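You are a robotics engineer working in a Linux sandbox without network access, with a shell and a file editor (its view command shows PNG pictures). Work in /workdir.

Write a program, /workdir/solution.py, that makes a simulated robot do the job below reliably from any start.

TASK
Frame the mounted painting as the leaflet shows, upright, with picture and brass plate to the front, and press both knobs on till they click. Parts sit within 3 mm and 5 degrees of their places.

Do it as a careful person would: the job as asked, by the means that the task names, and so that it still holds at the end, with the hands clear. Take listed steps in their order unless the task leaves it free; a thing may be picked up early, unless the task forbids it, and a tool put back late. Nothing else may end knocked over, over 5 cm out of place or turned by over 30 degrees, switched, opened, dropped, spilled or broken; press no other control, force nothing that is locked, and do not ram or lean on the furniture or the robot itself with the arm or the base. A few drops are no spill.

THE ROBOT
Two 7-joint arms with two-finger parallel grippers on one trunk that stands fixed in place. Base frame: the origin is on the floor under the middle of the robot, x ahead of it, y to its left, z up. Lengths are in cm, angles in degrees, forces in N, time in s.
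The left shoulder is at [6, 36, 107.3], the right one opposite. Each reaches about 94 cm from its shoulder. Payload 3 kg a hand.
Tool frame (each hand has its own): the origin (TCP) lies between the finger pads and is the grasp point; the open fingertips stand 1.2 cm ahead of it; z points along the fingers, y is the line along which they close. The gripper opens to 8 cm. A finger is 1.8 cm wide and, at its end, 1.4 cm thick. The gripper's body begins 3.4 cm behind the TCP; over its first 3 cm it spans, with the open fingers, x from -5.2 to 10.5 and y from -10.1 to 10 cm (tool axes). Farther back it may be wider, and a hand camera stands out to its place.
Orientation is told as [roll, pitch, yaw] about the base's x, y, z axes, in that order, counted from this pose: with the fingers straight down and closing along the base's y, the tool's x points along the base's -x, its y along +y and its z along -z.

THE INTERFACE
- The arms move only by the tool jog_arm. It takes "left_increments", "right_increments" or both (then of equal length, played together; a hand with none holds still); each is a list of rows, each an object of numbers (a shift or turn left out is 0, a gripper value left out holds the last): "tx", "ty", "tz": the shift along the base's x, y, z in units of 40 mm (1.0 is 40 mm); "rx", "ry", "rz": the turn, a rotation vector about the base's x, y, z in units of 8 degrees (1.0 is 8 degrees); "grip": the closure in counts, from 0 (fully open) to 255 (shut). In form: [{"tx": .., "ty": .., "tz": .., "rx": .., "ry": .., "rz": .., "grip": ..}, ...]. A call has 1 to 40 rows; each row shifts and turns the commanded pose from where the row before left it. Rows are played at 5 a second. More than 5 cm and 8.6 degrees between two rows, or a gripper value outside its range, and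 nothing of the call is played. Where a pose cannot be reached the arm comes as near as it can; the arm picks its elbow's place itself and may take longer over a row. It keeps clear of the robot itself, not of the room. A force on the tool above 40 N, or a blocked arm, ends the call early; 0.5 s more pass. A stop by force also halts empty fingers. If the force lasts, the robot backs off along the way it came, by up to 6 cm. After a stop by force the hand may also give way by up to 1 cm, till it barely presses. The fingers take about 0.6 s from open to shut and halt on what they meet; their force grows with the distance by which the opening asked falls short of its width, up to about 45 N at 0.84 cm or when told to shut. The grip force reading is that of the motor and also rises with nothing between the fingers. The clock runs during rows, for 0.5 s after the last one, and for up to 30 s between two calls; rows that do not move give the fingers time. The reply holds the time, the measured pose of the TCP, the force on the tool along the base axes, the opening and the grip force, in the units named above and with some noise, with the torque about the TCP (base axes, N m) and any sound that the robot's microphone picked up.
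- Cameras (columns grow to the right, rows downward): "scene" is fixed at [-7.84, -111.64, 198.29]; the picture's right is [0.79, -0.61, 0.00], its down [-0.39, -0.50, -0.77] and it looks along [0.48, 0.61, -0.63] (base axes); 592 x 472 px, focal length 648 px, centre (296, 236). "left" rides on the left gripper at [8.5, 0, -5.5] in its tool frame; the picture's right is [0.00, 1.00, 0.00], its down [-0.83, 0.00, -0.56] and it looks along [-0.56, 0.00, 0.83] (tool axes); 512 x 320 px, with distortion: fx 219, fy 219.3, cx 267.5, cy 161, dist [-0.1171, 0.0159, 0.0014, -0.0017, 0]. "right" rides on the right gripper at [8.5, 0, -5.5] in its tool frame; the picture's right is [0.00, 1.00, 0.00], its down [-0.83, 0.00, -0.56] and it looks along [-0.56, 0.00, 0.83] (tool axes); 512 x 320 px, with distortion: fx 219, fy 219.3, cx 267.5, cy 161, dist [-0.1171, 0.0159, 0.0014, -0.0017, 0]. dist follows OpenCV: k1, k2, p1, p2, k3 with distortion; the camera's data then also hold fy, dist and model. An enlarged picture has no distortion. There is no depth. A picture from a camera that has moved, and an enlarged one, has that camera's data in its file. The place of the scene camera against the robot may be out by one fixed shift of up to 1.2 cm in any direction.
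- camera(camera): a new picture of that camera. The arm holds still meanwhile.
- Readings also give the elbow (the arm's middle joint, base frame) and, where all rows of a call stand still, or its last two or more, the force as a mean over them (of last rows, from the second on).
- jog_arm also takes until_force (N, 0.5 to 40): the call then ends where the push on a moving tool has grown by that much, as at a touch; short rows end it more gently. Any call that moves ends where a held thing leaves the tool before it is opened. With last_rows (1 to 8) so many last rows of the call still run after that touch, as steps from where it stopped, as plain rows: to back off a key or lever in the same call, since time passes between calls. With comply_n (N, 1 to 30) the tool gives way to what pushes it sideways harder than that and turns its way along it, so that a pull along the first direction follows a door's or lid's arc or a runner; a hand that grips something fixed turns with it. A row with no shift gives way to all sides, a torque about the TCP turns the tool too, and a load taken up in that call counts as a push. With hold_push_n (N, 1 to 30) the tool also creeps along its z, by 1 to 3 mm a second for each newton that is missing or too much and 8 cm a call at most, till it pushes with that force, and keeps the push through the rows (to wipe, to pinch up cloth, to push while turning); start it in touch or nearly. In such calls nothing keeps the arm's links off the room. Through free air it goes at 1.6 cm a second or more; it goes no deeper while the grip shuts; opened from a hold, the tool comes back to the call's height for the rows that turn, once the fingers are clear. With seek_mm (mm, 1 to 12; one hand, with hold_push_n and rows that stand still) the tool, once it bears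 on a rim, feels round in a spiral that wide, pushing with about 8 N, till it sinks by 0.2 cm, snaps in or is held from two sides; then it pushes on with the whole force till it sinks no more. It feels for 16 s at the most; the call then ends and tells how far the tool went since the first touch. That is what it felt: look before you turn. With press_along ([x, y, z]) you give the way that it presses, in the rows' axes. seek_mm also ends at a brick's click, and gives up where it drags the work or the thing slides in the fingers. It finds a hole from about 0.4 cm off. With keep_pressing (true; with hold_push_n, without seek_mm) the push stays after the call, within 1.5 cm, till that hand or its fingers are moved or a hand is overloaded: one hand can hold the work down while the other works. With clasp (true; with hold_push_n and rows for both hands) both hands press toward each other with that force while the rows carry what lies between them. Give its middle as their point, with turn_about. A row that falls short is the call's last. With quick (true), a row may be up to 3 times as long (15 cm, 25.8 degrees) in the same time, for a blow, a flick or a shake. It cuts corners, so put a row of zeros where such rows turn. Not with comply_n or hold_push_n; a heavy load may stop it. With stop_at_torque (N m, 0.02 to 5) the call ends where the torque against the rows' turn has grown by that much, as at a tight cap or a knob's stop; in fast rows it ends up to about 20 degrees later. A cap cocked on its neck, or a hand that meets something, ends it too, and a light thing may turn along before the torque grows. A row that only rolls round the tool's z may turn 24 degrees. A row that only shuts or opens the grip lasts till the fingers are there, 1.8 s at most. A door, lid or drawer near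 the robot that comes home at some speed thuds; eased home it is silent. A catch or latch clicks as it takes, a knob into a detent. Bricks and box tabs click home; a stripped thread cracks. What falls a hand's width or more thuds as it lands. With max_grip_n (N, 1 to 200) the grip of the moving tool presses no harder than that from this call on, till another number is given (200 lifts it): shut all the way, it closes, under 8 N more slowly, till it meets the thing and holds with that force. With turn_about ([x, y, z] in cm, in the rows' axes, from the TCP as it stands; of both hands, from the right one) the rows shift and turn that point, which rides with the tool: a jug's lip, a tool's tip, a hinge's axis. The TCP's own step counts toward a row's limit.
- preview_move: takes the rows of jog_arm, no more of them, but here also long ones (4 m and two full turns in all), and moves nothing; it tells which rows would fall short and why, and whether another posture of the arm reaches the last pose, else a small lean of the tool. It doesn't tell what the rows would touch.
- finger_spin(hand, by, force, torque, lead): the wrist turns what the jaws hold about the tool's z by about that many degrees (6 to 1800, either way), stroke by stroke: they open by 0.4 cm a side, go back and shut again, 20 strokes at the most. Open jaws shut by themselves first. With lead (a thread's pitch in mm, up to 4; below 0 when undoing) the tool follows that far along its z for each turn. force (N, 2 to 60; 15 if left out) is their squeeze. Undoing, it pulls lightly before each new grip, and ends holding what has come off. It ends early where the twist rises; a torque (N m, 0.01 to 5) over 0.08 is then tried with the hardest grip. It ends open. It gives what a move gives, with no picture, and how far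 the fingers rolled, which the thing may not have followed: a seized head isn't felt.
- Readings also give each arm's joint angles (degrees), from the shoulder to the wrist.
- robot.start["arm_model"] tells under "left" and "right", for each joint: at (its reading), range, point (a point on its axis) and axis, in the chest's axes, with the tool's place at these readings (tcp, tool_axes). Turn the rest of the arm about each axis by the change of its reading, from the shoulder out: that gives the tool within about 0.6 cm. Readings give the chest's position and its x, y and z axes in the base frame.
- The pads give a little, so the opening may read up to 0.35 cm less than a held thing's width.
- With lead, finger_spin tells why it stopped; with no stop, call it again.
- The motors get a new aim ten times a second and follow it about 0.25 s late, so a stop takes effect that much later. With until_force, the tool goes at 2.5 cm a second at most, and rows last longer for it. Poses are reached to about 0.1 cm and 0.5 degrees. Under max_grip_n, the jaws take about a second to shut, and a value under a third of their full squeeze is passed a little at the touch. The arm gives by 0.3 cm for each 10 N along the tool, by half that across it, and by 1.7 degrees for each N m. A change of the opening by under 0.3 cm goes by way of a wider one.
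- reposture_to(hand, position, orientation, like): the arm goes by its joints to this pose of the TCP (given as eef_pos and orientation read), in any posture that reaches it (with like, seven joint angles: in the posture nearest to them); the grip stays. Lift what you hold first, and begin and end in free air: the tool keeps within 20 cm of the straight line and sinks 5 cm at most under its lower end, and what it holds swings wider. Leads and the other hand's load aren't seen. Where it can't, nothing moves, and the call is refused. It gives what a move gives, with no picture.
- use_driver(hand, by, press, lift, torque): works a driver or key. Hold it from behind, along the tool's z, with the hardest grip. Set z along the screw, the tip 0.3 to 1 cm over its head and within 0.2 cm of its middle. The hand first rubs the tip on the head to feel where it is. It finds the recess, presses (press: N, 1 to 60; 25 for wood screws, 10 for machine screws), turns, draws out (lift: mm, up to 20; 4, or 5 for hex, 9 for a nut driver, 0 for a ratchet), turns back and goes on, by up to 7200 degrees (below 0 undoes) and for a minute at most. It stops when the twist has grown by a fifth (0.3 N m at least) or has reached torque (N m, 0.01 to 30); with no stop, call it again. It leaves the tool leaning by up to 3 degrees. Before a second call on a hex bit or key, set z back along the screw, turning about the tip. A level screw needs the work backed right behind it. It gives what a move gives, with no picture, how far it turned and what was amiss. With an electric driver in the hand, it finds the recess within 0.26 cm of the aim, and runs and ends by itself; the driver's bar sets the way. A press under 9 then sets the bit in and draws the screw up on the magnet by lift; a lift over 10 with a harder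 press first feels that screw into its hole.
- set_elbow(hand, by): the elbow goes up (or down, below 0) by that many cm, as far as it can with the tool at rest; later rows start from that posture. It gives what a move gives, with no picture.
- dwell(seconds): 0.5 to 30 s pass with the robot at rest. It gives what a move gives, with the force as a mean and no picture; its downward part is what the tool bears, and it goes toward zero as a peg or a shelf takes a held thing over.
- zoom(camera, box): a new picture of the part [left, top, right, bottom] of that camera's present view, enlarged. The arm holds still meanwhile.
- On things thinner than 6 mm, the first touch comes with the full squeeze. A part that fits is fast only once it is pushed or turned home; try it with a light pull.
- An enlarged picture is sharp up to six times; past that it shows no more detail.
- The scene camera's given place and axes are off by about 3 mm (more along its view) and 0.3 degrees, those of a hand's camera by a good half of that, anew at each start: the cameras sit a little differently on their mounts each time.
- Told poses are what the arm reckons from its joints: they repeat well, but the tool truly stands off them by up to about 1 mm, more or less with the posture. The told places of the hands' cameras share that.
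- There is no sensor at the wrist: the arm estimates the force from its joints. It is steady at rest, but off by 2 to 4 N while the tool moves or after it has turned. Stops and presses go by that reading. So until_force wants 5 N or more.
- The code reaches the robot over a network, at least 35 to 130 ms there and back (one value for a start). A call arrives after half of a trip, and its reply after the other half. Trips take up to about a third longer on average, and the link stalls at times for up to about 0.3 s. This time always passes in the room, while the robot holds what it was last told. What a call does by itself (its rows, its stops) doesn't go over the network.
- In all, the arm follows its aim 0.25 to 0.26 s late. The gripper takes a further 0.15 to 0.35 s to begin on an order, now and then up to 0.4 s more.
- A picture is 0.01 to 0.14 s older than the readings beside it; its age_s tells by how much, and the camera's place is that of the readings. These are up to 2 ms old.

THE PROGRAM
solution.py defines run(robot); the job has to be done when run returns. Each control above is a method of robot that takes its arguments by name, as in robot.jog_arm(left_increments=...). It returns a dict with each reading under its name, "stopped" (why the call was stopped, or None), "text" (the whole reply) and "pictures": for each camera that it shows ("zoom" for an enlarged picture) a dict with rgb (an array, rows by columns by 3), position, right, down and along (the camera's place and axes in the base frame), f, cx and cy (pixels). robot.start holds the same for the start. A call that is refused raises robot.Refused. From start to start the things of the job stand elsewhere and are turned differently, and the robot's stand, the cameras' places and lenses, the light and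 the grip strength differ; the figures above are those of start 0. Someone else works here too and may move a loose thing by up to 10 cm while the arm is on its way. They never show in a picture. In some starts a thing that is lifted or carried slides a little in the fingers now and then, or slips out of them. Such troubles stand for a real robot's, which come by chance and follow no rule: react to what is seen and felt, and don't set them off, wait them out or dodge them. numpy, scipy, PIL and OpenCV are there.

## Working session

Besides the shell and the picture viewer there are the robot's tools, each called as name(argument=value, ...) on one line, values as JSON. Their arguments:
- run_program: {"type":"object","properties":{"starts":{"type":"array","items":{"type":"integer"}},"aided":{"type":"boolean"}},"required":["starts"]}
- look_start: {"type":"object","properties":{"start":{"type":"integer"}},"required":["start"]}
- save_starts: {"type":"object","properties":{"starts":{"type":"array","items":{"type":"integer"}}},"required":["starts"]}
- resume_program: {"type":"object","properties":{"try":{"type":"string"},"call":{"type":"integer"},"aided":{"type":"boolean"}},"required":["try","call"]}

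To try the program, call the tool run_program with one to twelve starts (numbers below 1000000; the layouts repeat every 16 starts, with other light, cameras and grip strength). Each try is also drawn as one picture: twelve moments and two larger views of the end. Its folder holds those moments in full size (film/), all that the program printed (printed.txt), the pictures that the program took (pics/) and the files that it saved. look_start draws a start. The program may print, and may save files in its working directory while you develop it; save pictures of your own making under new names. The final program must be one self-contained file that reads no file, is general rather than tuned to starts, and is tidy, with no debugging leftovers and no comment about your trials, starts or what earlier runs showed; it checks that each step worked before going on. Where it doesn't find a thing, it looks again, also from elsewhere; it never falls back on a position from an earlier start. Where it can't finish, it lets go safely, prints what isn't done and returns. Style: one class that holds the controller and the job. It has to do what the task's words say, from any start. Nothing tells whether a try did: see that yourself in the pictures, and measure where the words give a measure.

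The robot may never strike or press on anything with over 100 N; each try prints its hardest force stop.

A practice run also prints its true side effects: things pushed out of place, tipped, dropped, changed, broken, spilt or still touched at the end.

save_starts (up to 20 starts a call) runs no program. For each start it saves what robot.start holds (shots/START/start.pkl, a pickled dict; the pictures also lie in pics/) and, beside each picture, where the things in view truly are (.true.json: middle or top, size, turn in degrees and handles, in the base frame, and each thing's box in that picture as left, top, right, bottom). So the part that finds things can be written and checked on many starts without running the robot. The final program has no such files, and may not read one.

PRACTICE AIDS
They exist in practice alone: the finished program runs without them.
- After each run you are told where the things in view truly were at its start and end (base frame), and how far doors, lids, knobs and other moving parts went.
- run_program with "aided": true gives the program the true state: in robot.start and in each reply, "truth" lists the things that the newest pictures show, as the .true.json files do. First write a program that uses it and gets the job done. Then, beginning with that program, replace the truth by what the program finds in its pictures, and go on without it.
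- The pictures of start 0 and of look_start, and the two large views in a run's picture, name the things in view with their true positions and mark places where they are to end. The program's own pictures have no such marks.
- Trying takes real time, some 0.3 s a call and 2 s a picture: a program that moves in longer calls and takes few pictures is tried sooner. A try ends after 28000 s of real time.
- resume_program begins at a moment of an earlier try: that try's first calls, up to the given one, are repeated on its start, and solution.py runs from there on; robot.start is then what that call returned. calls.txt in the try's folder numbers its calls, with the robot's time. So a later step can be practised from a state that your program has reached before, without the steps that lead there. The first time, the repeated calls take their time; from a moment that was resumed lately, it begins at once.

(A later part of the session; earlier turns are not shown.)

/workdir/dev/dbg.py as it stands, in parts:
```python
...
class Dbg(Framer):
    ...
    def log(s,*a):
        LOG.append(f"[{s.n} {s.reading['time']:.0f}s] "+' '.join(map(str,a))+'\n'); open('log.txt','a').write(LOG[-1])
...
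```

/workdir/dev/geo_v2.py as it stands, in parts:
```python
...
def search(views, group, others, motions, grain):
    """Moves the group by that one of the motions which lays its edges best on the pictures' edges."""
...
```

```bash
cd /workdir/dev; sed -n 1410,1710p ctl.py; cat /tmp/sl.py; cat dbg.py
```

```text
    def take_stock(self):
        """Finds the parts, puts down what isn't needed yet, and lifts off what lies on something else."""
        self.survey()
        if not self.all_of("plinth"):
            raise RuntimeError("the plinth is nowhere to be seen")
        if self.plinth.home and np.greater(distance(self.plinth.pose, self.site), (6, 12)).any():
            self.plinth.home = False
        if not self.plinth.home:
            self.site = self.workplace()
        for part in self.held():
            if part.kind != self.undone()[0] or not self.plinth.home:
                self.park(part)
        for part in sorted(self.loose(), key=lambda part: not is_propped(part)):
            if part.kind in ("plinth", *PUSH) and not (part.examined or part.home or self.held()):
                self.examine(part)
            if is_propped(part) and not self.held():
                self.park(part, boxes_of([part]))
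                raise RuntimeError(f"the {part.kind} lay on something")

    def work(self):
        self.take_stock()
        if (len(self.frame) == 1 or not self.plinth.home) and not self.held():
            self.place_plinth()
        while self.undone():
            kind = self.undone()[0]
            waiting = [part for part in self.all_of(kind) if not part.home]
            if not waiting:
                raise RuntimeError(f"the {kind} is nowhere to be seen")
            part = max(waiting, key=lambda part: (part.seat is not None, part.holder is not None, part.pose[1, 3]))
            (self.install if part.seat is None else self.press)(part)
        self.look_over()

    def look_over(self):
        """Looks at the finished frame from the front: picture and plate have to show, and the knobs to be down."""
        self.rest("left")
        points = corners_of(boxes_of(self.frame))
        self.look_at("right", points, self.plinth.pose[:3, :3] @ (-1, -0.25, 0.5), 26, 16, self.frame)
        views, painting = [self.photo("right", points)], self.all_of("painting")[0]
        shown = {"picture": max(self.shares(views, "paint", painting.pose, WINDOW), default=0) > 0.03,
                 "brass plate": max(self.shares(views, "brass", self.plinth.pose, PLATE), default=0) > 0.2}
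        self.faults = [f"the {thing} doesn't show at the front" for thing in shown if not shown[thing]]
        for knob in self.all_of("knob"):
            self.clicked = True
            self.confirm(knob, "left")

    def attempt(self, step, *arguments):
        """Runs a step and tells whether it worked. When a trouble comes again, other plans are favoured."""
        try:
            step(*arguments)
            return True
        except (RuntimeError, self.robot.Refused) as trouble:
            self.report(trouble)
            self.variety, self.trouble = (self.variety + 1.5) * (str(trouble) == self.trouble), str(trouble)
            return False

    def run(self):
        for hand in HANDS:
            self.attempt(self.calibrate, hand)
        setbacks, fewest = 0, len(self.undone())
        while setbacks < SETBACKS and not self.attempt(self.work):
            setbacks, fewest = (setbacks + 1) * (len(self.undone()) >= fewest), min(fewest, len(self.undone()))
        for step in (self.park, self.park, self.lay_down):
            for part in self.held():
                self.attempt(step, part)
        for hand in HANDS * 2:
            self.attempt(self.rest, hand)
        faults = [f"the {kind} is not in its place" for kind in self.undone()] + self.faults
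        print(f"Not done: {'; '.join(faults)}." if faults else "The painting is framed.")

    def report(self, trouble):
        print(f"Setback: {trouble}.")

    def mask(self, view, what="table"):
        """1 where the picture shows the bare table top (or brass, or brown board), 0 elsewhere."""
        green, yellow = np.moveaxis(view.tint - self.table_tint[view.camera], -1, 0)
        if what == "brass":
            return np.float32((yellow > 0.3) & (yellow > -1.3 * green))
        if what == "brown":
            return np.float32(green < -0.36)
        if what == "paint":
            return np.float32((green > 0.1) | (yellow < -0.45) | (yellow > 0.4))
        green = green + 0.4 * np.minimum(yellow, 0) - 0.4 * np.maximum(yellow - 0.25, 0)
        return np.float32(np.clip((green + 0.15) / 0.07, 0, 1) * (view.rgb[..., 0] < 243))

    def shares(self, views, what, pose, points):
        """For each view that faces a part's front (-x), the share of its points that show a colour."""
        points, found = apply(pose, points).reshape(-1, 3), []
        for view in views:
            values, shown = look_up(view, self.mask(view, what), points)
            if shown.mean() > 0.5 and unit(points.mean(0) - view.pose[:3, 3]) @ pose[:3, 0] > 0.25:
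                found.append(float(values[shown].mean()))
        return found

    def colour_share(self, views, what, points):
        """The share of the points that show a colour, in the views that have them in the picture."""
        looks = [look_up(view, self.mask(view, what), points) for view in views]
        return float(np.median([values[shown].mean() for values, shown in looks if shown.mean() > 0.5] or [0]))

    def map_table(self, views):
        """Finds the table's colour and edges; returns a plan of it and how covered its cells are."""
        middle = lattice(shift(75, -12, self.table_high[2]), (18, 50, 0), 1.0).reshape(-1, 3)
        for hand in {view.camera for view in views} - set(self.table_tint):
            tints = [look_up(view, view.tint, middle) for view in views if view.camera == hand]
            self.table_tint[hand] = np.median(np.concatenate([tint[shown] for tint, shown in tints]), 0)
        plan = lattice(shift(82, -15, self.table_high[2] + 0.9), (34, 68, 0), CELL)[:, :, 0]
        looks = [look_up(view, self.mask(view), plan) for view in views]
        count = sum(shown.astype(int) for _, shown in looks)
        bare = np.minimum(sum(values * shown for values, shown in looks) / np.clip(count / 3, 1, 1.5), 1)
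        xs, ys = plan[bare.mean(1) > 0.3, 0, 0], plan[0, bare.mean(0) > 0.3, 1]
        if not self.parts:
            self.table_low[:2], self.table_high[1] = (xs[0] - 1.3, ys[0] - 1.3), ys[-1] + 1.3
        return plan, np.float32((1 - bare) * (self.brink(plan) > 1.3) * (count > 0))

    def unexplained(self, views, plan, covered, known):
        """The covered cells that the pictures show and that none of the known parts accounts for."""
        covered, cells = covered.copy(), covered > 0.1
        witnesses = sum(look_up(view, view.tint, plan[cells])[1]
                        & ~hidden(view.pose[:3, 3], plan[cells], boxes_of(known) + view.robot, 0.3) for view in views)
        covered[cells] *= witnesses >= min(2, len(views))
        return covered

    def clutter(self, views, border=0.5, height=4.5):
        """Boxes on the patches of the table that something unknown covers."""
        plan, covered = self.map_table(views)
        patches = np.uint8(self.unexplained(views, plan, covered, self.parts) > 0.6)
        patches = cv2.morphologyEx(patches, cv2.MORPH_OPEN, np.ones((5, 5)))
        outlines = cv2.findContours(patches, cv2.RETR_EXTERNAL, cv2.CHAIN_APPROX_SIMPLE)[0]
        rectangles = [cv2.minAreaRect(np.float32(plan[line[:, 0, 1], line[:, 0, 0], :2])) for line in outlines]
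        return [(placed(*middle, self.table_high[2], yaw), np.r_[np.array(size) / 2 + border, height])
                for middle, size, yaw in rectangles]

    def locate(self, part, views, plan, covered, propped=False):
        """Lays a part where it best explains the covered cells; returns how well it fits there."""
        group, results = self.group_of(part), [(0.0, part.pose)]
        covered = self.unexplained(views, plan, covered, [other for other in self.but(group) if other.kind != "pane"])
        if part.kind == "knob":
            for spot in self.knob_spots(views, plan, covered):
                part.pose = shift(spot)
                results.append((self.match_knob(part, views, 1.0), part.pose))
                if results[-1][0] > 0.9:
                    break
        else:
            yaws = range(-45, 46, 2) if part.kind == "leaflet" else range(-90, 90, 3)
            trials = [(*footprint(plan, covered, size, yaws), rest) for rest, size in resting_poses(part.kind)]
            for score, spot, rest in trials:
                if score > (-1.3 if propped else max(-0.7, max(trial[0] for trial in trials) - 0.15)):
                    move_group(group, shift(0, 0, self.table_high[2]) @ spot @ rest @ inverse(part.pose))
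                    results.append((self.match_propped(part, views) if propped else self.match(part, views, 1.0, 3), part.pose))
        quality, pose = max(results, key=lambda result: result[0])
        move_group(group, pose @ inverse(part.pose))
        return quality

    def knob_spots(self, views, plan, covered):
        """Where a knob may be: at small covered patches of the table, or where brass shows on top of another part."""
        for _ in range(6):
            score, spot = footprint(plan, covered, np.array([1.5, 1.5]), [0])
            covered = covered * (np.linalg.norm(plan[..., :2] - spot[:2, 3], axis=-1) > 2.5)
            if score > -0.7:
                yield spot[:3, 3]
        spots = self.ground(plan)
        raised, brass = spots[..., 2] > self.table_high[2], np.zeros(covered.shape)
        points, witnesses = spots[raised] + KNOB_HEIGHT / 2 * Z, 0
        for view in views:
            values, shown = look_up(view, self.mask(view, "brass"), points)
            shown &= ~hidden(view.pose[:3, 3], points, boxes_of(self.parts) + view.robot, 0.1)
            brass[raised] += values * shown
            witnesses += shown
        brass[raised] /= np.maximum(witnesses, 2)
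        score = cv2.blur(brass, (5, 5)) - cv2.blur(brass, (17, 17))
        for _ in range(3):
            spot = spots.reshape(-1, 3)[score.argmax()]
            if score.max() > 0.25:
                yield spot
            score *= np.linalg.norm(spots - spot, axis=-1) > 2.5

    def find_one(self, kinds, views, plan, covered):
        """Adds the missing part of one of the kinds that the pictures show best; tells whether there was one."""
        trials = []
        for propped in (False, True):
            for kind in kinds:
                if len(self.all_of(kind)) < KIT[kind] and (kind in BARS or not propped):
                    part = new_part(kind, np.eye(4))
                    trials.append((self.locate(part, views, plan, covered, propped) - 0.05 * propped, part))
            quality, part = max(trials, key=lambda trial: trial[0], default=(0, None))
            if quality > 0.6:
                break
        if quality <= (0.2 if "knob" in kinds else 0):
            return False
        self.parts.append(part)
        if part.kind == "plinth" and max(self.shares(views, "brass", part.pose, PLATE), default=0) < 0.2:
            part.pose = part.pose @ turn(Z, 180)
        return True

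    def name_sheet(self, pose, views):
        """How unlike each of the four sheets the one at this pose looks."""
        def both_sides(what, points):
            return self.shares(views, what, pose, points) + self.shares(views, what, pose @ turn(Z, 180), points) or [0.5]

        clear, edge = (min(0.7 * np.percentile(both_sides("table", points), [50, 100]).sum(), 1) for points in (WINDOW, BORDER))
        brown = np.median(both_sides("brown", WINDOW))
        return {"board": clear + edge + 1 - brown, "painting": clear + edge + brown,
                "mount": 1 - clear + edge, "pane": 2 - clear - edge}

    def stock_blocks(self, views):
        """Tells from the pictures which of the missing sheets stands in which block."""
        trials = []
        for block in [part for part in self.loose() if part.kind == "block"]:
            if any(not self.all_of(kind) for kind in GROOVE_X):
                sheet = new_part("pane", block.pose @ shift(0, 0, SLOT_FLOOR))
                sheet.block = block
                self.match(sheet, views, 0.75, 4.5)
                if self.measure(views, [([sheet], sheet.pose, IN_SLOT)])[0][0] > 0.5:
                    trials += [(cost, kind, sheet) for kind, cost in self.name_sheet(sheet.pose, views).items()]
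        for cost, kind, sheet in sorted(trials, key=lambda trial: trial[0]):
            if cost < 1.0 and not self.all_of(kind) and not any(part is sheet for part in self.parts):
                sheet.kind = kind
                self.parts.append(sheet)
                if sheet.pose[:3, 0] @ self.facing.get(kind, X) < 0:
                    sheet.pose = sheet.pose @ turn(Z, 180)
                if kind == "painting" and max(self.shares(views, "paint", sheet.pose, WINDOW), default=1) < 0.03:
                    sheet.pose = sheet.pose @ turn(Z, 180)

    def read_table(self, views):
        """Checks the known parts against the pictures, and looks for those that are missing."""
        plan, covered = self.map_table(views)
        self.facing.update({sheet.kind: sheet.pose[:3, 0] for sheet in self.all_of(*GROOVE_X)})
        for part in self.loose():
            before, group = part.pose, self.group_of(part)
            quality = self.match(part, views, 0.5, 0)
            if part.kind == "plinth" and quality < 0.45:
                if self.locate(part, views, plan, covered) < quality + 0.15:
                    move_group(group, before @ inverse(part.pose))
            elif self.held():
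                move_group(group, before @ inverse(part.pose))
            elif quality < (0.75 if part.kind in BARS else 0.3):
                self.parts = self.but(group)
        if self.held():
            return
        for kinds in (["leaflet"], ["plinth"], ["block"], BARS, ["knob"]):
            if "knob" in kinds:
                self.measure(views, [self.body(part) for part in self.loose()], ARM_SLACK)
            while self.find_one(kinds, views, plan, covered):
                pass
            if "block" in kinds:
                self.stock_blocks(views)
        for part in self.loose():
            if self.match(part, views, 0, 0) < 0.55 and not any(member.home for member in self.group_of(part)):
                self.parts = self.but(self.group_of(part))

    def loose(self):
        """One part of each group that stands on the table by itself."""
        return [part for part in self.parts if part.holder is None and part.seat is None
                and not any(other.block is part for other in self.parts)]

    def survey(self):
        """Looks over the whole table from several sides, and again from elsewhere if something is missing."""
        for spread in (0, 6, 9):
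            views = self.survey_views(spread)
            self.read_table(views)
            if self.held() or len(self.parts) == sum(KIT.values()) + len(GROOVE_X):
                return
        upright = len(self.all_of("block")) < KIT["block"]
        self.unknown = self.clutter(views, 2.5, SHEET_HEIGHT + 1) if upright else self.clutter(views)

    def survey_views(self, spread=0):
        views, free = [], [hand for hand in HANDS if self.load(hand) is None]
        for hand in free if self.parts else ():
            self.rest(hand)
        self.unknown = [box((53, -90, 70), (130, 50, 99)), box((95, -90, 70), (130, 50, 110))]
        try:
            for hand in free:
                for eye, middle in SURVEY[hand]:
                    patch = corners_of([box((54, middle - 30, 75), (100, middle + 30, 75.1))])
                    toward = eye - patch.mean(0) + self.random.uniform(-spread, spread, 3) * [1, 2, 0]
                    self.look_at(hand, patch, toward, np.linalg.norm(toward), 6)
                    views.append(self.photo(hand, patch, 3))
                self.rest(hand)
        finally:
            self.unknown = []
        return views


ORDER = ("post", "board", "painting", "mount", "pane", "rail", "knob")
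SETBACKS = 12
KIT = {"leaflet": 1, "plinth": 1, "block": 4, "rail": 1, "post": 2, "knob": 2}
WINDOW = lattice(shift(0, 0, 10), (0, 3, 4.5), 0.3)
BORDER = np.concatenate([lattice(shift(0, y, 11), (0, 0, 5), 0.3) for y in (-5.6, 5.6)])
GROOVED_FACE = lattice(shift(0, 1.1, 13), (1.25, 0, 4), 0.05)[:, 0, ::5]
PLATE = lattice(shift(-4, 0, -1.2), (0, 2, 0.3), 0.25)
SURVEY = {"left": [((72, 0, 122), -2), ((66, 30, 120), 8), ((48, 14, 116), 4)],
          "right": [((52, -22, 118), -24), ((74, -26, 122), -28), ((64, -62, 118), -42)]}


def run(robot):
    Framer(robot).run()
import glob,re
for f in sorted(glob.glob('0[23]*/log.txt')):
    L=open(f).read().split('\n'); hold=None
    for i,l in enumerate(L):
        if '] hold ' in l: hold=l
        m=re.search(r'\[(\d+) (\d+)s\] TROUBLE the (\w+) slipped.*?(\[.*\])',l)
        if m:
            th=int(re.match(r'\[\d+ (\d+)s',hold).group(1)); tool=re.search(r'tool \[(.*?)\]',hold).group(1).split()
            at=[re.search(r'\} \[(.*?)\]',x).group(1) for x in L[max(0,i-5):i] if re.search(r'(rep|jog) \w+ \{.*\} \[',x) and ('thud' in x or 'left the tool' in x)]
            sv=next((x for x in L[i:] if 'SURVEY' in x),'')
            print(f[:-8].replace('_start','/'),m.group(3),'t',m.group(2),'dt',int(m.group(2))-th,'from',[round(float(t)) for t in tool],'at',at[:1],eval(m.group(4))[0:3],'->',re.findall(r"\('%s', (\[.*?\])"%m.group(3),sv))


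import pickle, time, traceback, warnings
warnings.filterwarnings('ignore')
np.set_printoptions(precision=2, suppress=True, linewidth=200)
TN={'frame plinth':'plinth','grooved post':'post','clear pane':'pane','window mount':'mount','mounted painting':'painting','backing board':'board','top rail':'rail','brass knob':'knob','slotted block':'block','framing leaflet':'leaflet'}
LOG=[]
class Dbg(Framer):
    n=0; nm=0; truth=None; quiet=False
    def log(s,*a):
        LOG.append(f"[{s.n} {s.reading['time']:.0f}s] "+' '.join(map(str,a))+'\n'); open('log.txt','a').write(LOG[-1])
    def send(s,control,**a):
        try: r=Framer.send(s,control,**a)
        except s.robot.Refused as e:
            s.log('REFUSED',control,e); raise
        s.n+=1
        ex=[l for l in r['text'].split('\n') if not l.startswith(('left_','right_','time','chest','left joints','right joints','stops so far'))]
        if control in('jog_arm','reposture_to','dwell'):
            h=a.get('hand') or ('left' if 'left_increments' in a else 'right')
            if ex or 'until_force' in a or 'hold_push_n' in a: s.log('   ',control[:3],h,{k:v for k,v in a.items() if k in('until_force','hold_push_n')},r[h+'_eef_pos'],'F',r[h+'_force'],'w',r[h+'_grip_width'],[e[:110] for e in ex])
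            if 'other arm' in r['text']:
                A=s.whole_arm(h); B=s.whole_arm(OTHER[h]); G=np.array([[box_clearance([np.eye(4)],[x],[y])[0] for y in B] for x in A])
                s.log('NOTE arms',round(G.min(),1),[int(x) for x in np.unravel_index(G.argmin(),G.shape)],s.angles(h),s.angles(OTHER[h]),ex)
            if 'passed its limit' in r['text'] or 'thud' in r['text']: s.log('NOTE',ex)
            if control=='reposture_to' and np.abs(s.angles(h)-a['like']).max()>12: s.log('POSTURE off',s.angles(h),np.array(a['like']))
        if control=='zoom' and 'truth' in r:
            s.truth=s.truth or {}
            for t in r['truth']: s.truth[(TN.get(t['name']),)+tuple(t['centre'])]=(s.n,t)
            s.last_truth=r['truth']
        return r
    def measure(s,views,bodies,camera_slack=0.0,**o):
        if s.quiet: return Framer.measure(s,views,bodies,camera_slack,**o)
        pre=pickle.dumps(([SimpleNamespace(**{k:v for k,v in vars(w).items() if k not in('lab','tint')}) for w in views],bodies,s.but([p for b in bodies for p in b[0]]),camera_slack,o))
        old=[b[0][0].pose for b in bodies]; vp=[w.pose for w in views]
        res=Framer.measure(s,views,bodies,camera_slack,**o); s.nm+=1
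        name=f'm{s.n:04d}_{s.nm:03d}_{bodies[0][0][0].kind}'.replace(' ','')
        open(name+'.pkl','wb').write(pre)
        allp=s.parts; ims=[]
        for w in views:
            im=w.rgb[:,:,::-1].copy()
            for k,b in enumerate(bodies):
                P,_,_=edge_points(w,b[0],s.but(b[0]),12.)
                for u in project(w,P): cv2.circle(im,(int(u[0]*8),int(u[1]*8)),6,[(255,0,255),(255,255,0),(0,255,255),(255,0,0)][k%4],-1,cv2.LINE_AA,3)
            ims.append(im)
        cv2.imwrite(name+'.jpg',np.hstack(ims) if len(ims)<4 else np.vstack([np.hstack((ims+[ims[0]*0]*2)[i:i+3]) for i in range(0,len(ims),3)]),[1,92])
        s.log('  fit',name,[(b[0][0].kind,round(float(m[0]),2),m[1],np.r_[difference(o_,b[0][0].pose)]) for b,m,o_ in zip(bodies[:3],res,old)],[np.r_[difference(a,w.pose)] for a,w in zip(vp,views)][:1] if np.max(camera_slack)>0 else '')
        return res
    def take_hold(s,hand,part):
        Framer.take_hold(s,hand,part); g=inverse(part.in_hand)
        s.log('hold',hand,part.kind,'at',g[:3,3],'z',g[:3,2],'w',s.opening(hand),'tool',s.tool(hand)[:3,3],'q',s.angles(hand).round())
    def settle(s,hand,goal,tip,**k):
        n=s.n; Framer.settle(s,hand,goal,tip,**k)
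        s.log('  settled',s.n-n,'miss',apply(s.tool(hand),tip)-apply(goal,tip),difference(goal,s.tool(hand))[1])
    def try_entry(s,part,seat,aside):
        r=Framer.try_entry(s,part,seat,aside); P=inverse(s.plinth.pose@shift(seat[:3,3]))@part.pose
        s.log('TAP',part.kind,part.holder,aside,'in' if r else 'OUT','depth',round(s.depth(part,seat),2),'foot',apply(P,[0,0,-TENON*(part.kind=='post')])[:2],difference(s.plinth.pose@seat,part.pose)[1]); return r
    def calibrate(s,h):
        a=s.mount[h]; Framer.calibrate(s,h); s.log('CAL',h,np.r_[difference(np.eye(4),inverse(a)@s.mount[h])])
    def examine(s,k):
        a=k.pose; s.hush(Framer.examine,k); s.log('examined',k.kind,middle_of(k),'turned',round(distance(a,k.pose)[1]),'up',round(k.pose[2,2],1),getattr(s,'qs',[])[-6:]); s.qs=[]
    def match(s,*a):
        q=Framer.match(s,*a); s.qs=getattr(s,'qs',[])[-8:]+[round(float(q),2)]; return q
    def wedged(s,v,*a):
        r=Framer.wedged(s,v,*a)
        if r: s.log('NOTE wedged')
        return r
    def save(s,tag):
        pickle.dump({k:v for k,v in vars(s).items() if k not in('robot','reading')},open(f'state_{tag}.pkl','wb')); s.log('STATE',tag,'cpu',round(time.process_time()))
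    def install(s,part):
        s.save(f'{s.n}'); s.log('=== install',part.kind); Framer.install(s,part)
    def park(s,part,*k):
        s.log('=== park',part.kind,middle_of(part)); Framer.park(s,part,*k); s.log('parked',middle_of(part))
    def ribbing(s,*a):
        r=Framer.ribbing(s,*a); s.log('  ribbing',r); return r
    def slide_aside(s,p,k):
        s.log('=== slide',p.kind,middle_of(p)); Framer.slide_aside(s,p,k); s.log('slid',middle_of(p),yaw_of(p.pose))
    def grip(s,p,plan):
        if plan: s.log('  grip',p.kind,plan.hand,plan.approach[1:],plan.approach[0][:3,3],round(plan.cost,1))
        return Framer.grip(s,p,plan)
    def report(s,e):
        s.log('TROUBLE',e,[x.name for x in traceback.extract_tb(e.__traceback__) if x.name not in('run','work','attempt')][-5:]); s.ntr=getattr(s,'ntr',0)+1
        s.save(f'{s.n}')
        if s.ntr>=MAXT : raise SystemError('stop')
    def read_table(s,views):
        pickle.dump(([SimpleNamespace(**{k:v for k,v in vars(w).items() if k not in('lab','tint')}) for w in views],s.parts,s.table_tint),open(f'survey_{s.n}.pkl','wb'))
        s.quiet=True; Framer.read_table(s,views); s.quiet=False
        s.log('SURVEY',len(s.parts),[(p.kind,middle_of(p).round(1).tolist()) for p in s.loose()])
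    def hush(s,f,*a,**k):
        q,s.quiet=s.quiet,True
        try: return f(s,*a,**k)
        finally: s.quiet=q
    def draw(s,views,part,tag):
        s.nm+=1; name=f'm{s.n:04d}_{s.nm:03d}_{part.kind}_{tag}'; ims=[]
        for w in views:
            im=w.rgb[:,:,::-1].copy()
            for u in project(w,edge_points(w,[part],s.but([part]),12.)[0]): cv2.circle(im,(int(u[0]*8),int(u[1]*8)),6,(255,0,255),-1,cv2.LINE_AA,3)
            ims.append(im)
        cv2.imwrite(name+'.jpg',np.hstack(ims),[1,92]); return name
    def dump(s,views,part,*rest):
        return pickle.dumps(([SimpleNamespace(**{k:v for k,v in vars(w).items() if k not in('lab','tint')}) for w in views],part,s.but([part]),rest))
    def refind(s,part,views,*a):
        pre=s.dump(views,part,*a); old=part.pose
        try: s.hush(Framer.refind,part,views,*a)
        finally:
            name=s.draw(views,part,'refind'); open(name+'.pkl','wb').write(pre); new=part.pose
            q=s.hush(Framer.match,part,views,0,0); move_group(s.group_of(part),new@inverse(part.pose))
            s.log('  ',name,round(q,2),np.r_[difference(old,new)],'up',round(new[2,2],1))
    def best_fit(s,part,views,motions,frame,slack,*a):
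        pre=s.dump(views,part,frame,slack); old=part.pose
        q=s.hush(Framer.best_fit,part,views,motions,frame,slack,*a)
        name=s.draw(views,part,'best'); open(name+'.pkl','wb').write(pre)
        d=difference(inverse(frame)@old,inverse(frame)@part.pose)
        s.log('  ',name,round(q,2),np.r_[d],'NOTE slid' if part.holder and distance(old,part.pose)[0]>0.7 else '')
        return q
    def still_there(s,part,hand):
        group,before=s.group_of(part),part.pose; views=[s.photo(hand, corners_of(boxes_of(group)), 1.5)]
        share,count=s.hush(Framer.measure,views,[s.body(part)])[0]; d=difference(before,part.pose)
        s.log('  ',s.draw(views,part,'still'),round(share,2),count,np.r_[d]); move_group(group, before @ inverse(part.pose))
        return share > 0.45 or count < 15
    def work_free(s,p):
        s.log('NOTE work_free',p.kind,middle_of(p)); r=Framer.work_free(s,p); s.log('freed',r,middle_of(p)); return r
    def look_over(s):
        s.log('=== look over'); Framer.look_over(s)
    def shares(s,v,what,*a):
        r=Framer.shares(s,v,what,*a)
        if not s.undone(): s.log('  shares',what,r)
        return r
    def press(s,p):
        s.log('NOTE press',p.kind); Framer.press(s,p)
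    def check_seat(s,part,hand):
        r=Framer.check_seat(s,part,hand); s.log('seat',part.kind,np.array(r)); return r
MAXT=14
def run(robot):
    d=Dbg(robot)
    try: d.run()
    except SystemError: pass
    except Exception: d.log(traceback.format_exc())
    open('log.txt','w').write(''.join(LOG)); print(''.join(l[:160]+'\n'*(len(l)>160) for l in LOG if 'TROUBLE' in l or 'Traceback' in l or 'NOTE' in l),'undone',d.undone(),d.faults)
```

```bash
cd /workdir/runs; python3 /tmp/sl.py; ls -d 0[23]*/ | wc -l; grep -c "hold " 0[23]*/log.txt | awk -F: '{s+=$2} END {print s}'; grep -h "\] hold " 0[23]*/log.txt | awk '{print $5}' | sort | uniq -c
```

```text
020/49 rail t 152 dt 5 from [63, -15, 77] at ['63.01, -14.76, 81.49'] ['place_plinth', 'park', 'park'] -> ['[63.2, -14.9, 75.7]']
020/49 post t 261 dt 4 from [64, 6, 77] at ['63.97, 6.01, 82.01'] ['place_plinth', 'park', 'park'] -> ['[71.5, -36.7, 76.6]', '[70.0, 3.0, 76.6]']
020/49 post t 460 dt 4 from [63, 29, 77] at ['62.68, 29.0, 81.91'] ['install', 'install', 'present'] -> ['[71.5, -36.6, 76.6]', '[69.5, 28.2, 76.6]']
020/49 post t 620 dt 8 from [71, -36, 77] at ['75.82, -13.23, 97.06'] ['install', 'install', 'present'] -> ['[75.1, -15.4, 76.6]']
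020/51 post t 411 dt 6 from [76, -33, 77] at ['76.67, -16.31, 86.69'] ['install', 'install', 'present'] -> ['[78.9, -24.5, 76.1]']
020/62 post t 409 dt 6 from [64, -30, 77] at ['57.94, -30.27, 98.06'] ['install', 'install', 'present'] -> ['[61.8, -31.1, 76.6]']
021/49 rail t 156 dt 6 from [63, -15, 76] at ['63.94, -50.01, 97.61'] ['park', 'travel', '<genexpr>'] -> []
021/51 knob t 893 dt 3 from [78, -58, 76] at [] ['present', 'fetch', 'pick'] -> ['[72.0, -62.0, 76.1]', '[80.7, -63.3, 76.0]']
021/51 knob t 1029 dt 4 from [81, -63, 77] at ['80.54, -63.14, 80.74'] ['park', 'park', 'pick'] -> ['[80.2, -62.0, 76.1]']
021/51 knob t 1156 dt 6 from [70, -64, 77] at ['75.97, -30.57, 91.72'] ['present', 'travel', '<genexpr>'] -> ['[70.6, -26.5, 76.1]']
021/51 knob t 1234 dt 5 from [71, -27, 77] at [] ['park', 'travel', '<genexpr>'] -> ['[75.0, -40.5, 76.1]']
021/63 rail t 917 dt 6 from [60, -46, 76] at ['59.92, -46.2, 89.51'] ['present', 'travel', '<genexpr>'] -> ['[56.9, -45.7, 75.7]']
021/64 mount t 610 dt 10 from [71, 19, 92] at ['63.16, -5.89, 120.18'] ['present', 'travel', '<genexpr>'] -> []
021/67 knob t 215 dt 7 from [72, -24, 77] at ['78.01, -58.1, 97.51'] ['park', 'travel', '<genexpr>'] -> ['[70.5, -14.1, 76.1]', '[59.5, -2.9, 76.1]']
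021/68 knob t 209 dt 5 from [68, -12, 77] at ['67.66, -11.57, 105.73'] ['park', 'travel', '<genexpr>'] -> ['[69.2, -22.7, 76.1]', '[62.9, -0.4, 76.1]']
023/51 knob t 823 dt 9 from [78, -58, 76] at ['64.7, 0.44, 101.97'] ['present', 'travel', '<genexpr>'] -> ['[72.0, -61.9, 76.1]']
023/67 knob t 817 dt 3 from [78, -58, 77] at [] ['present', 'fetch', 'pick'] -> ['[71.9, -61.9, 76.1]', '[73.3, -53.8, 75.9]']
023/73 post t 382 dt 4 from [72, -30, 77] at ['71.59, -29.58, 81.36'] ['present', 'fetch', 'pick'] -> ['[74.9, -29.6, 76.6]']
023/79 post t 224 dt 4 from [69, 3, 77] at ['68.63, 3.26, 82.07'] ['park', 'park', 'pick'] -> ['[68.5, -31.6, 76.6]', '[73.5, 3.6, 76.6]']
023/80 knob t 315 dt 4 from [68, -5, 77] at ['68.32, -4.68, 81.53'] ['park', 'park', 'pick'] -> ['[63.9, -60.3, 76.1]', '[68.4, -4.7, 75.9]']
023/80 knob t 956 dt 3 from [62, 32, 77] at ['61.91, 32.04, 80.83'] ['present', 'fetch', 'pick'] -> ['[63.9, -60.0, 76.1]', '[62.1, 32.3, 76.1]']
028/81 rail t 229 dt 3 from [63, -15, 77] at ['62.91, -14.8, 80.04'] ['park', 'park', 'pick'] -> ['[62.8, -14.9, 75.7]']
028/82 knob t 266 dt 4 from [68, -13, 77] at [] ['park', 'park', 'pick'] -> ['[68.5, -9.1, 76.2]', '[70.6, -6.9, 76.1]']
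028/85 post t 414 dt 6 from [69, -34, 77] at ['69.78, -20.68, 89.17'] ['meet', 'travel', '<genexpr>'] -> ['[70.0, -24.2, 76.1]']
028/85 post t 486 dt 3 from [70, -24, 77] at ['69.54, -24.13, 80.4'] ['present', 'fetch', 'pick'] -> ['[69.9, -24.2, 76.1]']
028/85 knob t 980 dt 8 from [80, -32, 77] at ['65.61, 0.35, 110.12'] ['present', 'travel', '<genexpr>'] -> ['[69.9, -42.0, 76.1]']
029/67 rail t 144 dt 5 from [64, -17, 76] at ['63.78, -17.16, 81.47'] ['set_down', 'travel', '<genexpr>'] -> ['[63.8, -17.2, 75.7]']
029/90 post t 289 dt 6 from [75, -33, 77] at ['66.54, 5.22, 98.49'] ['meet', 'travel', '<genexpr>'] -> ['[65.8, -58.3, 76.6]', '[76.2, -17.7, 76.6]']
029/90 post t 366 dt 4 from [74, -18, 77] at [] ['present', 'fetch', 'pick'] -> ['[65.9, -58.4, 76.6]', '[75.9, -18.0, 76.6]']
029/94 knob t 239 dt 12 from [66, -11, 77] at ['67.98, 32.05, 81.47'] ['park', 'park', 'set_down'] -> ['[69.9, -23.7, 76.1]', '[64.2, 29.6, 76.2]']
029/97 rail t 145 dt 3 from [63, -15, 76] at ['62.99, -14.89, 79.69'] ['park', 'park', 'pick'] -> ['[62.8, -14.9, 75.7]']
029/97 rail t 218 dt 3 from [63, -15, 77] at ['63.0, -14.82, 80.59'] ['park', 'park', 'pick'] -> ['[62.7, -14.8, 75.7]']
029/98 post t 416 dt 9 from [69, -70, 77] at ['73.41, 2.79, 101.65'] ['meet', 'travel', '<genexpr>'] -> ['[78.0, -12.0, 76.6]']
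034/101 post t 369 dt 10 from [68, -33, 77] at ['55.81, 21.34, 113.97'] ['look_at', 'travel', '<genexpr>'] -> ['[70.7, -3.5, 76.6]']
034/102 rail t 162 dt 5 from [62, -13, 77] at ['62.1, -13.36, 105.48'] ['set_down', 'travel', '<genexpr>'] -> ['[99.0, 8.2, 76.6]']
034/108 post t 467 dt 6 from [64, -30, 77] at ['63.83, -29.66, 105.59'] ['meet', 'travel', '<genexpr>'] -> ['[65.7, -34.3, 76.6]']
034/99 painting t 610 dt 7 from [84, -45, 91] at ['65.73, -6.47, 113.3'] ['present', 'travel', '<genexpr>'] -> []
036/101 rail t 896 dt 4 from [62, -46, 77] at ['61.99, -46.22, 80.43'] ['present', 'fetch', 'pick'] -> ['[61.7, -46.3, 75.7]']
037/110 post t 464 dt 4 from [64, -30, 77] at ['63.96, -30.42, 81.26'] ['present', 'fetch', 'pick'] -> ['[71.2, -32.2, 76.6]']
037/113 pane t 728 dt 7 from [76, -55, 91] at ['73.09, -12.5, 103.29'] ['present', 'travel', '<genexpr>'] -> []
037/116 post t 431 dt 3 from [58, -30, 77] at ['57.98, -30.02, 81.37'] ['present', 'fetch', 'pick'] -> ['[76.9, -33.3, 76.6]', '[57.7, -31.8, 76.6]']
037/116 rail t 970 dt 7 from [62, -44, 76] at ['66.74, -30.41, 84.1'] ['present', 'travel', '<genexpr>'] -> ['[66.6, -30.6, 75.7]']
037/117 post t 298 dt 5 from [60, 22, 77] at ['59.89, 10.71, 80.97'] ['meet', 'travel', '<genexpr>'] -> ['[69.3, -33.9, 76.6]', '[59.1, 13.8, 76.6]']
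037/118 knob t 249 dt 6 from [71, -19, 77] at [] ['set_down', 'travel', '<genexpr>'] -> ['[63.9, -66.4, 76.1]', '[66.9, -25.8, 76.1]']
037/120 knob t 251 dt 10 from [68, -15, 77] at ['72.01, -58.68, 92.55'] ['set_down', 'travel', '<genexpr>'] -> ['[60.1, -26.1, 76.1]', '[74.7, -56.5, 77.6]']
037/120 mount t 709 dt 7 from [67, 22, 91] at ['74.29, 10.38, 102.95'] ['present', 'travel', '<genexpr>'] -> []
038/110 knob t 1077 dt 4 from [82, -31, 77] at ['81.73, -30.74, 80.5'] ['park', 'park', 'pick'] -> ['[59.9, -36.0, 76.1]', '[81.9, -30.1, 75.9]']
104
1236
     74 board
    328 knob
     98 mount
     76 painting
     95 pane
    408 post
    157 rail
```

```bash
cd /workdir/runs; grep -n "TROUBLE" 037_start113/log.txt | head -5; grep -n "TROUBLE" 037_start120/log.txt | head -5; ls 037_start113 | grep -v "^m0" | head -40; ls 037_start113/film
```

```text
61:[150 256s] TROUBLE the fingers missed the plinth ['place_plinth', '<genexpr>', 'drag']
217:[470 728s] TROUBLE the pane slipped out of the right hand ['present', 'travel', '<genexpr>', 'swing', 'check_loads']
222:[538 835s] TROUBLE the pane is nowhere to be seen []
227:[600 941s] TROUBLE the pane is nowhere to be seen []
232:[658 1042s] TROUBLE the pane is nowhere to be seen []
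56:[144 251s] TROUBLE the knob slipped out of the right hand ['set_down', 'travel', '<genexpr>', 'swing', 'check_loads']
196:[450 709s] TROUBLE the mount slipped out of the left hand ['present', 'travel', '<genexpr>', 'swing', 'check_loads']
201:[517 824s] TROUBLE the mount is nowhere to be seen []
206:[580 935s] TROUBLE the mount is nowhere to be seen []
211:[638 1041s] TROUBLE the mount is nowhere to be seen []
calls.txt
film
film.png
log.txt
pics
printed.txt
solution.py
state_1034.pkl
state_1090.pkl
state_1149.pkl
state_1207.pkl
state_150.pkl
state_188.pkl
state_248.pkl
state_304.pkl
state_363.pkl
state_409.pkl
state_454.pkl
state_470.pkl
state_538.pkl
state_600.pkl
state_658.pkl
state_719.pkl
state_786.pkl
state_848.pkl
state_909.pkl
state_969.pkl
survey_1010.pkl
survey_1034.pkl
survey_1053.pkl
survey_1070.pkl
survey_1090.pkl
survey_1111.pkl
survey_1131.pkl
survey_1149.pkl
survey_1168.pkl
survey_1187.pkl
survey_1207.pkl
survey_176.pkl
survey_25.pkl
00_0s.png
01_76s.png
02_132s.png
03_189s.png
04_295s.png
05_458s.png
06_706s.png
07_919s.png
08_1133s.png
09_1328s.png
10_1639s.png
11_2015s.png
```

```bash
cd /workdir/runs; cat > /tmp/sl2.py <<'E'
import glob,re
import numpy as np
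rows=[]
for f in sorted(glob.glob('0[123]*/log.txt')):
    if f[:3] in('030','031','032','033','035','036','038','039'): continue
    L=open(f).read().split('\n'); hold=None; n=0
    for i,l in enumerate(L):
        m=re.search(r'\] hold (\w+) (\w+) at \[(.*?)\].* w ([\d.]+) tool \[(.*?)\]',l)
        if m:
            hold=m.groups(); first=True; n+=1; continue
        m=re.search(r'_(board|painting|mount|pane)_best ([\d.]+) \[(.*?)\]',l)
        if m and hold and hold[1]==m.group(1) and first:
            first=False; d=np.array(m.group(3).split(),float)
            rows.append((f[:-8],m.group(1),hold[2].split()[-1],hold[3],float(m.group(2)),d,n))
print(len(rows))
for r in sorted(rows,key=lambda r:-abs(r[5][2]))[:40]: print(r[0],r[1],r[2],r[3],r[4],r[5].round(1),r[6])
E
python3 /tmp/sl2.py; grep -h "hold.* \(pane\|mount\|painting\)" 037_start113/log.txt 037_start120/log.txt 034_start99/log.txt 021_start64/log.txt | cut -c1-150
```

```text
355
037_start110 pane 15.05 0.17 0.99 [ 0.4 -0.   2.5  0.  -0.1 -0. ] 13
023_start51 painting 15.97 0.16 0.97 [-0.1 -0.   2.5  0.   0.1 -0. ] 11
021_start69 pane 15.89 0.16 0.98 [-0.  -0.   2.2  0.  -0.6 -0. ] 12
023_start79 pane 15.87 0.17 0.87 [ 0.1 -0.   2.1  0.   0.8 -0. ] 14
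018_start59 mount 15.85 0.14 0.64 [-1.2  0.2  2.  -0.4 -0.2 -0. ] 11
020_start51 mount 15.92 0.16 0.99 [-0.1 -0.   1.9  0.   0.   0. ] 13
015_start5 painting 16.71 0.15 1.08 [-0.  -0.   1.7 -0.4 -0.1 -0.2] 10
017_start41 mount 15.87 0.16 0.98 [-0.1  0.   1.4 -0.1 -0.1 -0.1] 11
028_start82 mount 15.48 0.15 1.0 [ 2.1  0.   1.3 -0.   6.6  0. ] 12
029_start88 board 15.1 0.21 1.0 [ 0.1  0.   1.2 -0.   0.2 -0. ] 10
023_start51 pane 15.84 0.18 0.77 [ 0.1 -0.   1.2  0.   1.4 -0. ] 13
021_start69 painting 15.92 0.14 0.97 [ 0.1 -0.   1.1  0.   0.1 -0. ] 10
020_start60 painting 15.91 0.16 1.08 [ 0.3 -0.   1.1  0.   0.   0. ] 10
028_start84 painting 15.16 0.15 0.99 [ 0.4  0.   1.1 -0.   0.4  0. ] 12
020_start51 pane 15.88 0.18 1.01 [-0.4 -0.   1.   0.   0.2  0. ] 14
020_start51 pane 9.1 0.18 0.94 [ 0.2  0.   0.9 -0.   0.2  0. ] 15
018_start59 mount 15.86 0.14 0.74 [ 0.3  0.1  0.8 -0.1  2.8 -0. ] 13
018_start59 mount 8.97 0.14 1.05 [-0.4  0.3  0.6 -1.  -2.5  0. ] 12
018_start48 mount 15.94 0.12 0.92 [-0.4 -0.1 -0.6  0.3 -2.2  0. ] 16
023_start79 painting 15.91 0.13 1.04 [ 0.1 -0.   0.4  0.   0.2 -0. ] 12
018_start48 mount 9.07 0.12 1.06 [ 0.4 -0.  -0.4  0.4  1.2 -0. ] 13
029_start88 pane 15. 0.15 1.08 [ 0.4 -0.   0.4  0.   0.3 -0. ] 13
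029_start94 painting 15.14 0.14 1.06 [ 0.2  0.   0.4 -0.  -0.1 -0. ] 11
037_start112 mount 15.5 0.15 1.07 [-0.2 -0.   0.4  0.   0.2  0. ] 12
018_start48 mount 15.9 0.12 0.96 [ 0.  -0.2 -0.4  0.6 -0.2  0. ] 14
029_start97 painting 15.04 0.15 0.99 [ 0.1 -0.   0.3  0.  -0.1 -0. ] 13
023_start51 board 15.9 0.22 1.08 [-0.2  0.   0.3 -0.   0.1  0. ] 10
028_start81 mount 15.5 0.15 1.07 [ 0.1 -0.   0.3  0.  -0.4 -0. ] 13
037_start110 board 15.07 0.23 1.07 [-0.   0.   0.3 -0.   0.4 -0. ] 10
018_start48 painting 16. 0.15 1.08 [ 0.1 -0.1  0.3 -0.   0.2  0. ] 11
029_start92 board 15.19 0.22 1.08 [ 0.1  0.   0.3 -0.  -0.  -0. ] 10
028_start87 board 15.1 0.23 1.08 [ 0.2 -0.   0.3  0.  -0.  -0. ] 9
034_start108 painting 15.12 0.18 1.04 [ 0.2 -0.   0.3  0.   0.2 -0. ] 12
037_start115 mount 15.62 0.17 1.07 [ 0.1  0.   0.3 -0.   1.3  0. ] 13
015_start5 board 16.79 0.23 0.92 [ 0.   0.2  0.3 -0.2  0.4 -0.2] 9
023_start73 board 15.94 0.22 1.06 [ 0.2  0.   0.3 -0.   0.1  0. ] 10
029_start98 board 15.09 0.22 1.08 [ 0.1  0.   0.3 -0.  -0.  -0. ] 10
017_start42 board 15.89 0.22 1.02 [-0.1 -0.2  0.3  0.5  0.   0.2] 9
020_start48 painting 15.84 0.15 1.04 [ 0.1 -0.   0.3  0.  -0.2 -0. ] 11
021_start65 mount 15.86 0.17 1.01 [ 0.1  0.   0.3 -0.  -0.3  0. ] 12
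[316 515s] hold left mount at [-0.    0.01 15.47] z [-0.    0.01 -1.  ] w 0.13 tool [71.96 16.98 91.07] q [ 15.  35.   1.  93.  -0.  54. -49.]
[377 595s] hold right painting at [ 0.    0.01 15.11] z [-0. -0. -1.] w 0.14 tool [ 87.13 -25.71  91.01] q [  5.  53.   5.  65. -11.  47. -68.]
[420 655s] hold left mount at [ 0.    0.07 15.55] z [-0.  0. -1.] w 0.14 tool [67.71 16.03 91.42] q [ 11.  28.   8. 104.  -4.  48. -54.]
[467 721s] hold right pane at [-0.    0.02 15.1 ] z [-0. -0. -1.] w 0.16 tool [ 76.36 -55.02  90.7 ] q [ -17.   42.    2.   81.   -2.   57. -101.]
[284 478s] hold right pane at [-0.    0.01 15.07] z [-0. -0. -1.] w 0.16 tool [ 65.1  -42.29  90.67] q [  1.  20.  -7. 118.   3.  41. -62.]
[401 641s] hold right painting at [ 0.    0.01 15.12] z [ 0.  0. -1.] w 0.16 tool [ 82.56 -43.17  90.72] q [ -7.  53.   3.  62.  -2.  67. -92.]
[445 702s] hold left mount at [ 0.    0.05 15.5 ] z [ 0.  0. -1.] w 0.13 tool [66.68 21.9  91.1 ] q [  8.  24.   5. 110.  -2.  47. -73.]
[223 374s] hold right pane at [ 0.   -0.1  15.01] z [-0.  0. -1.] w 0.17 tool [ 65.47 -41.11  90.61] q [ -4.  20.  -1. 118.  -0.  41. -57.]
[319 526s] hold left mount at [ 0.   -0.02 15.61] z [-0.  0. -1.] w 0.16 tool [75.98 13.06 91.2 ] q [ 16.  45.   2.  75.  -1.  62. -66.]
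[375 603s] hold right painting at [ 0.    0.02 15.05] z [-0. -0. -1.] w 0.16 tool [ 84.09 -44.65  90.8 ] q [ -7.  54.   1.  60.  -3.  64. -65.]
[297 473s] hold left mount at [ 0.   -0.07 15.89] z [-0.    0.01 -1.  ] w 0.14 tool [74.97 18.5  91.49] q [ 12.  39.   3.  85.  -2.  58. -70.]
[355 546s] hold right painting at [ 0.   -0.02 15.88] z [-0.   -0.01 -1.  ] w 0.16 tool [ 83.61 -40.36  91.64] q [ -2.  51.  -2.  64.   1.  62. -93.]
[397 600s] hold left mount at [ 0.    0.   15.98] z [ 0.  0. -1.] w 0.14 tool [71.11 18.57 91.73] q [  9.  32.   7.  95.  -4.  54. -68.]
```

```bash
cd /workdir/runs; sed -n 208,219p 037_start113/log.txt | cut -c1-260; echo; sed -n 188,197p 037_start120/log.txt | cut -c1-260; sed -n 455,474p 037_start113/calls.txt | cut -c1-200; ls 037_start113/pics | wc -l
```

```text
[454 700s] STATE 454 cpu 94
[454 700s] === install pane
[454 700s]   grip pane right (0, 0) [ 0.   0.  15.1] 0.9
[463 715s]    m0463_090_pane_refind 0.89 [-0.12  0.02 -0.    0.02  0.31  0.16] up 1.0
[465 720s]     jog right {'until_force': 9} [76.35, -55.01, 90.71] F [0.1, 0.1, 0.7] w 3.17 []
[466 720s]    m0466_091_pane_still 0.96 106 [-0.    0.03 -0.   -0.01 -0.16 -0.08]
[467 721s] hold right pane at [-0.    0.02 15.1 ] z [-0. -0. -1.] w 0.16 tool [ 76.36 -55.02  90.7 ] q [ -17.   42.    2.   81.   -2.   57. -101.]
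[469 726s]     rep right {} [73.09, -12.5, 103.29] F [0.2, 1.3, 1.0] w 0.0 ['heard: thud', 'stopped (right hand): the held thing left the tool; the commanded pose is now the measured one']
[469 726s] NOTE ['heard: thud', 'stopped (right hand): the held thing left the tool; the commanded pose is now the measured one']
[470 728s] TROUBLE the pane slipped out of the right hand ['present', 'travel', '<genexpr>', 'swing', 'check_loads']
[470 728s] STATE 470 cpu 96
[498 770s] SURVEY 14 [('leaflet', [108.4, -8.5, 88.2]), ('plinth', [64.5, -6.4, 76.1]), ('block', [76.6, -55.1, 76.3]), ('block', [71.9, 16.9, 76.1]), ('block', [86.4, 10.1, 76.3]), ('block', [90.8, -26.2, 76.3]), ('rail', [64.1, -50.3, 75.7]), ('knob', [68.0,

[433 683s] STATE 433 cpu 113
[433 683s] === install mount
[433 683s]   grip mount left (0, 0) [ 0.    0.   15.55] 1.3
[441 697s]    m0441_079_mount_refind 0.97 [-0.16 -0.2   0.   -0.04  0.14 -0.01] up 1.0
[443 701s]     jog left {'until_force': 9} [66.68, 21.9, 91.13] F [-3.1, -0.5, 2.4] w 3.17 []
[444 701s]    m0444_080_mount_still 0.98 108 [ 0.03 -0.05 -0.    0.   -0.01  0.11]
[445 702s] hold left mount at [ 0.    0.05 15.5 ] z [ 0.  0. -1.] w 0.13 tool [66.68 21.9  91.1 ] q [  8.  24.   5. 110.  -2.  47. -73.]
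[449 708s]     rep left {} [74.29, 10.38, 102.95] F [-1.4, -0.7, 0.6] w 0.0 ['stopped (left hand): the held thing left the tool; the commanded pose is now the measured one']
[450 709s] TROUBLE the mount slipped out of the left hand ['present', 'travel', '<genexpr>', 'swing', 'check_loads']
[450 709s] STATE 450 cpu 115
455 702.8 s reposture_to
456 704.3 s reposture_to
457 705.8 s reposture_to
458 707.3 s reposture_to
459 708.9 s jog_arm
460 710.7 s reposture_to
461 712.5 s reposture_to
462 714.9 s reposture_to
463 715.0 s zoom
464 716.5 s jog_arm
465 719.9 s jog_arm
466 719.9 s zoom
467 721.3 s jog_arm
468 723.5 s jog_arm
469 726.4 s reposture_to
470 728.3 s jog_arm
471 729.6 s reposture_to
472 731.0 s reposture_to
473 732.3 s reposture_to
474 734.8 s reposture_to
684
```

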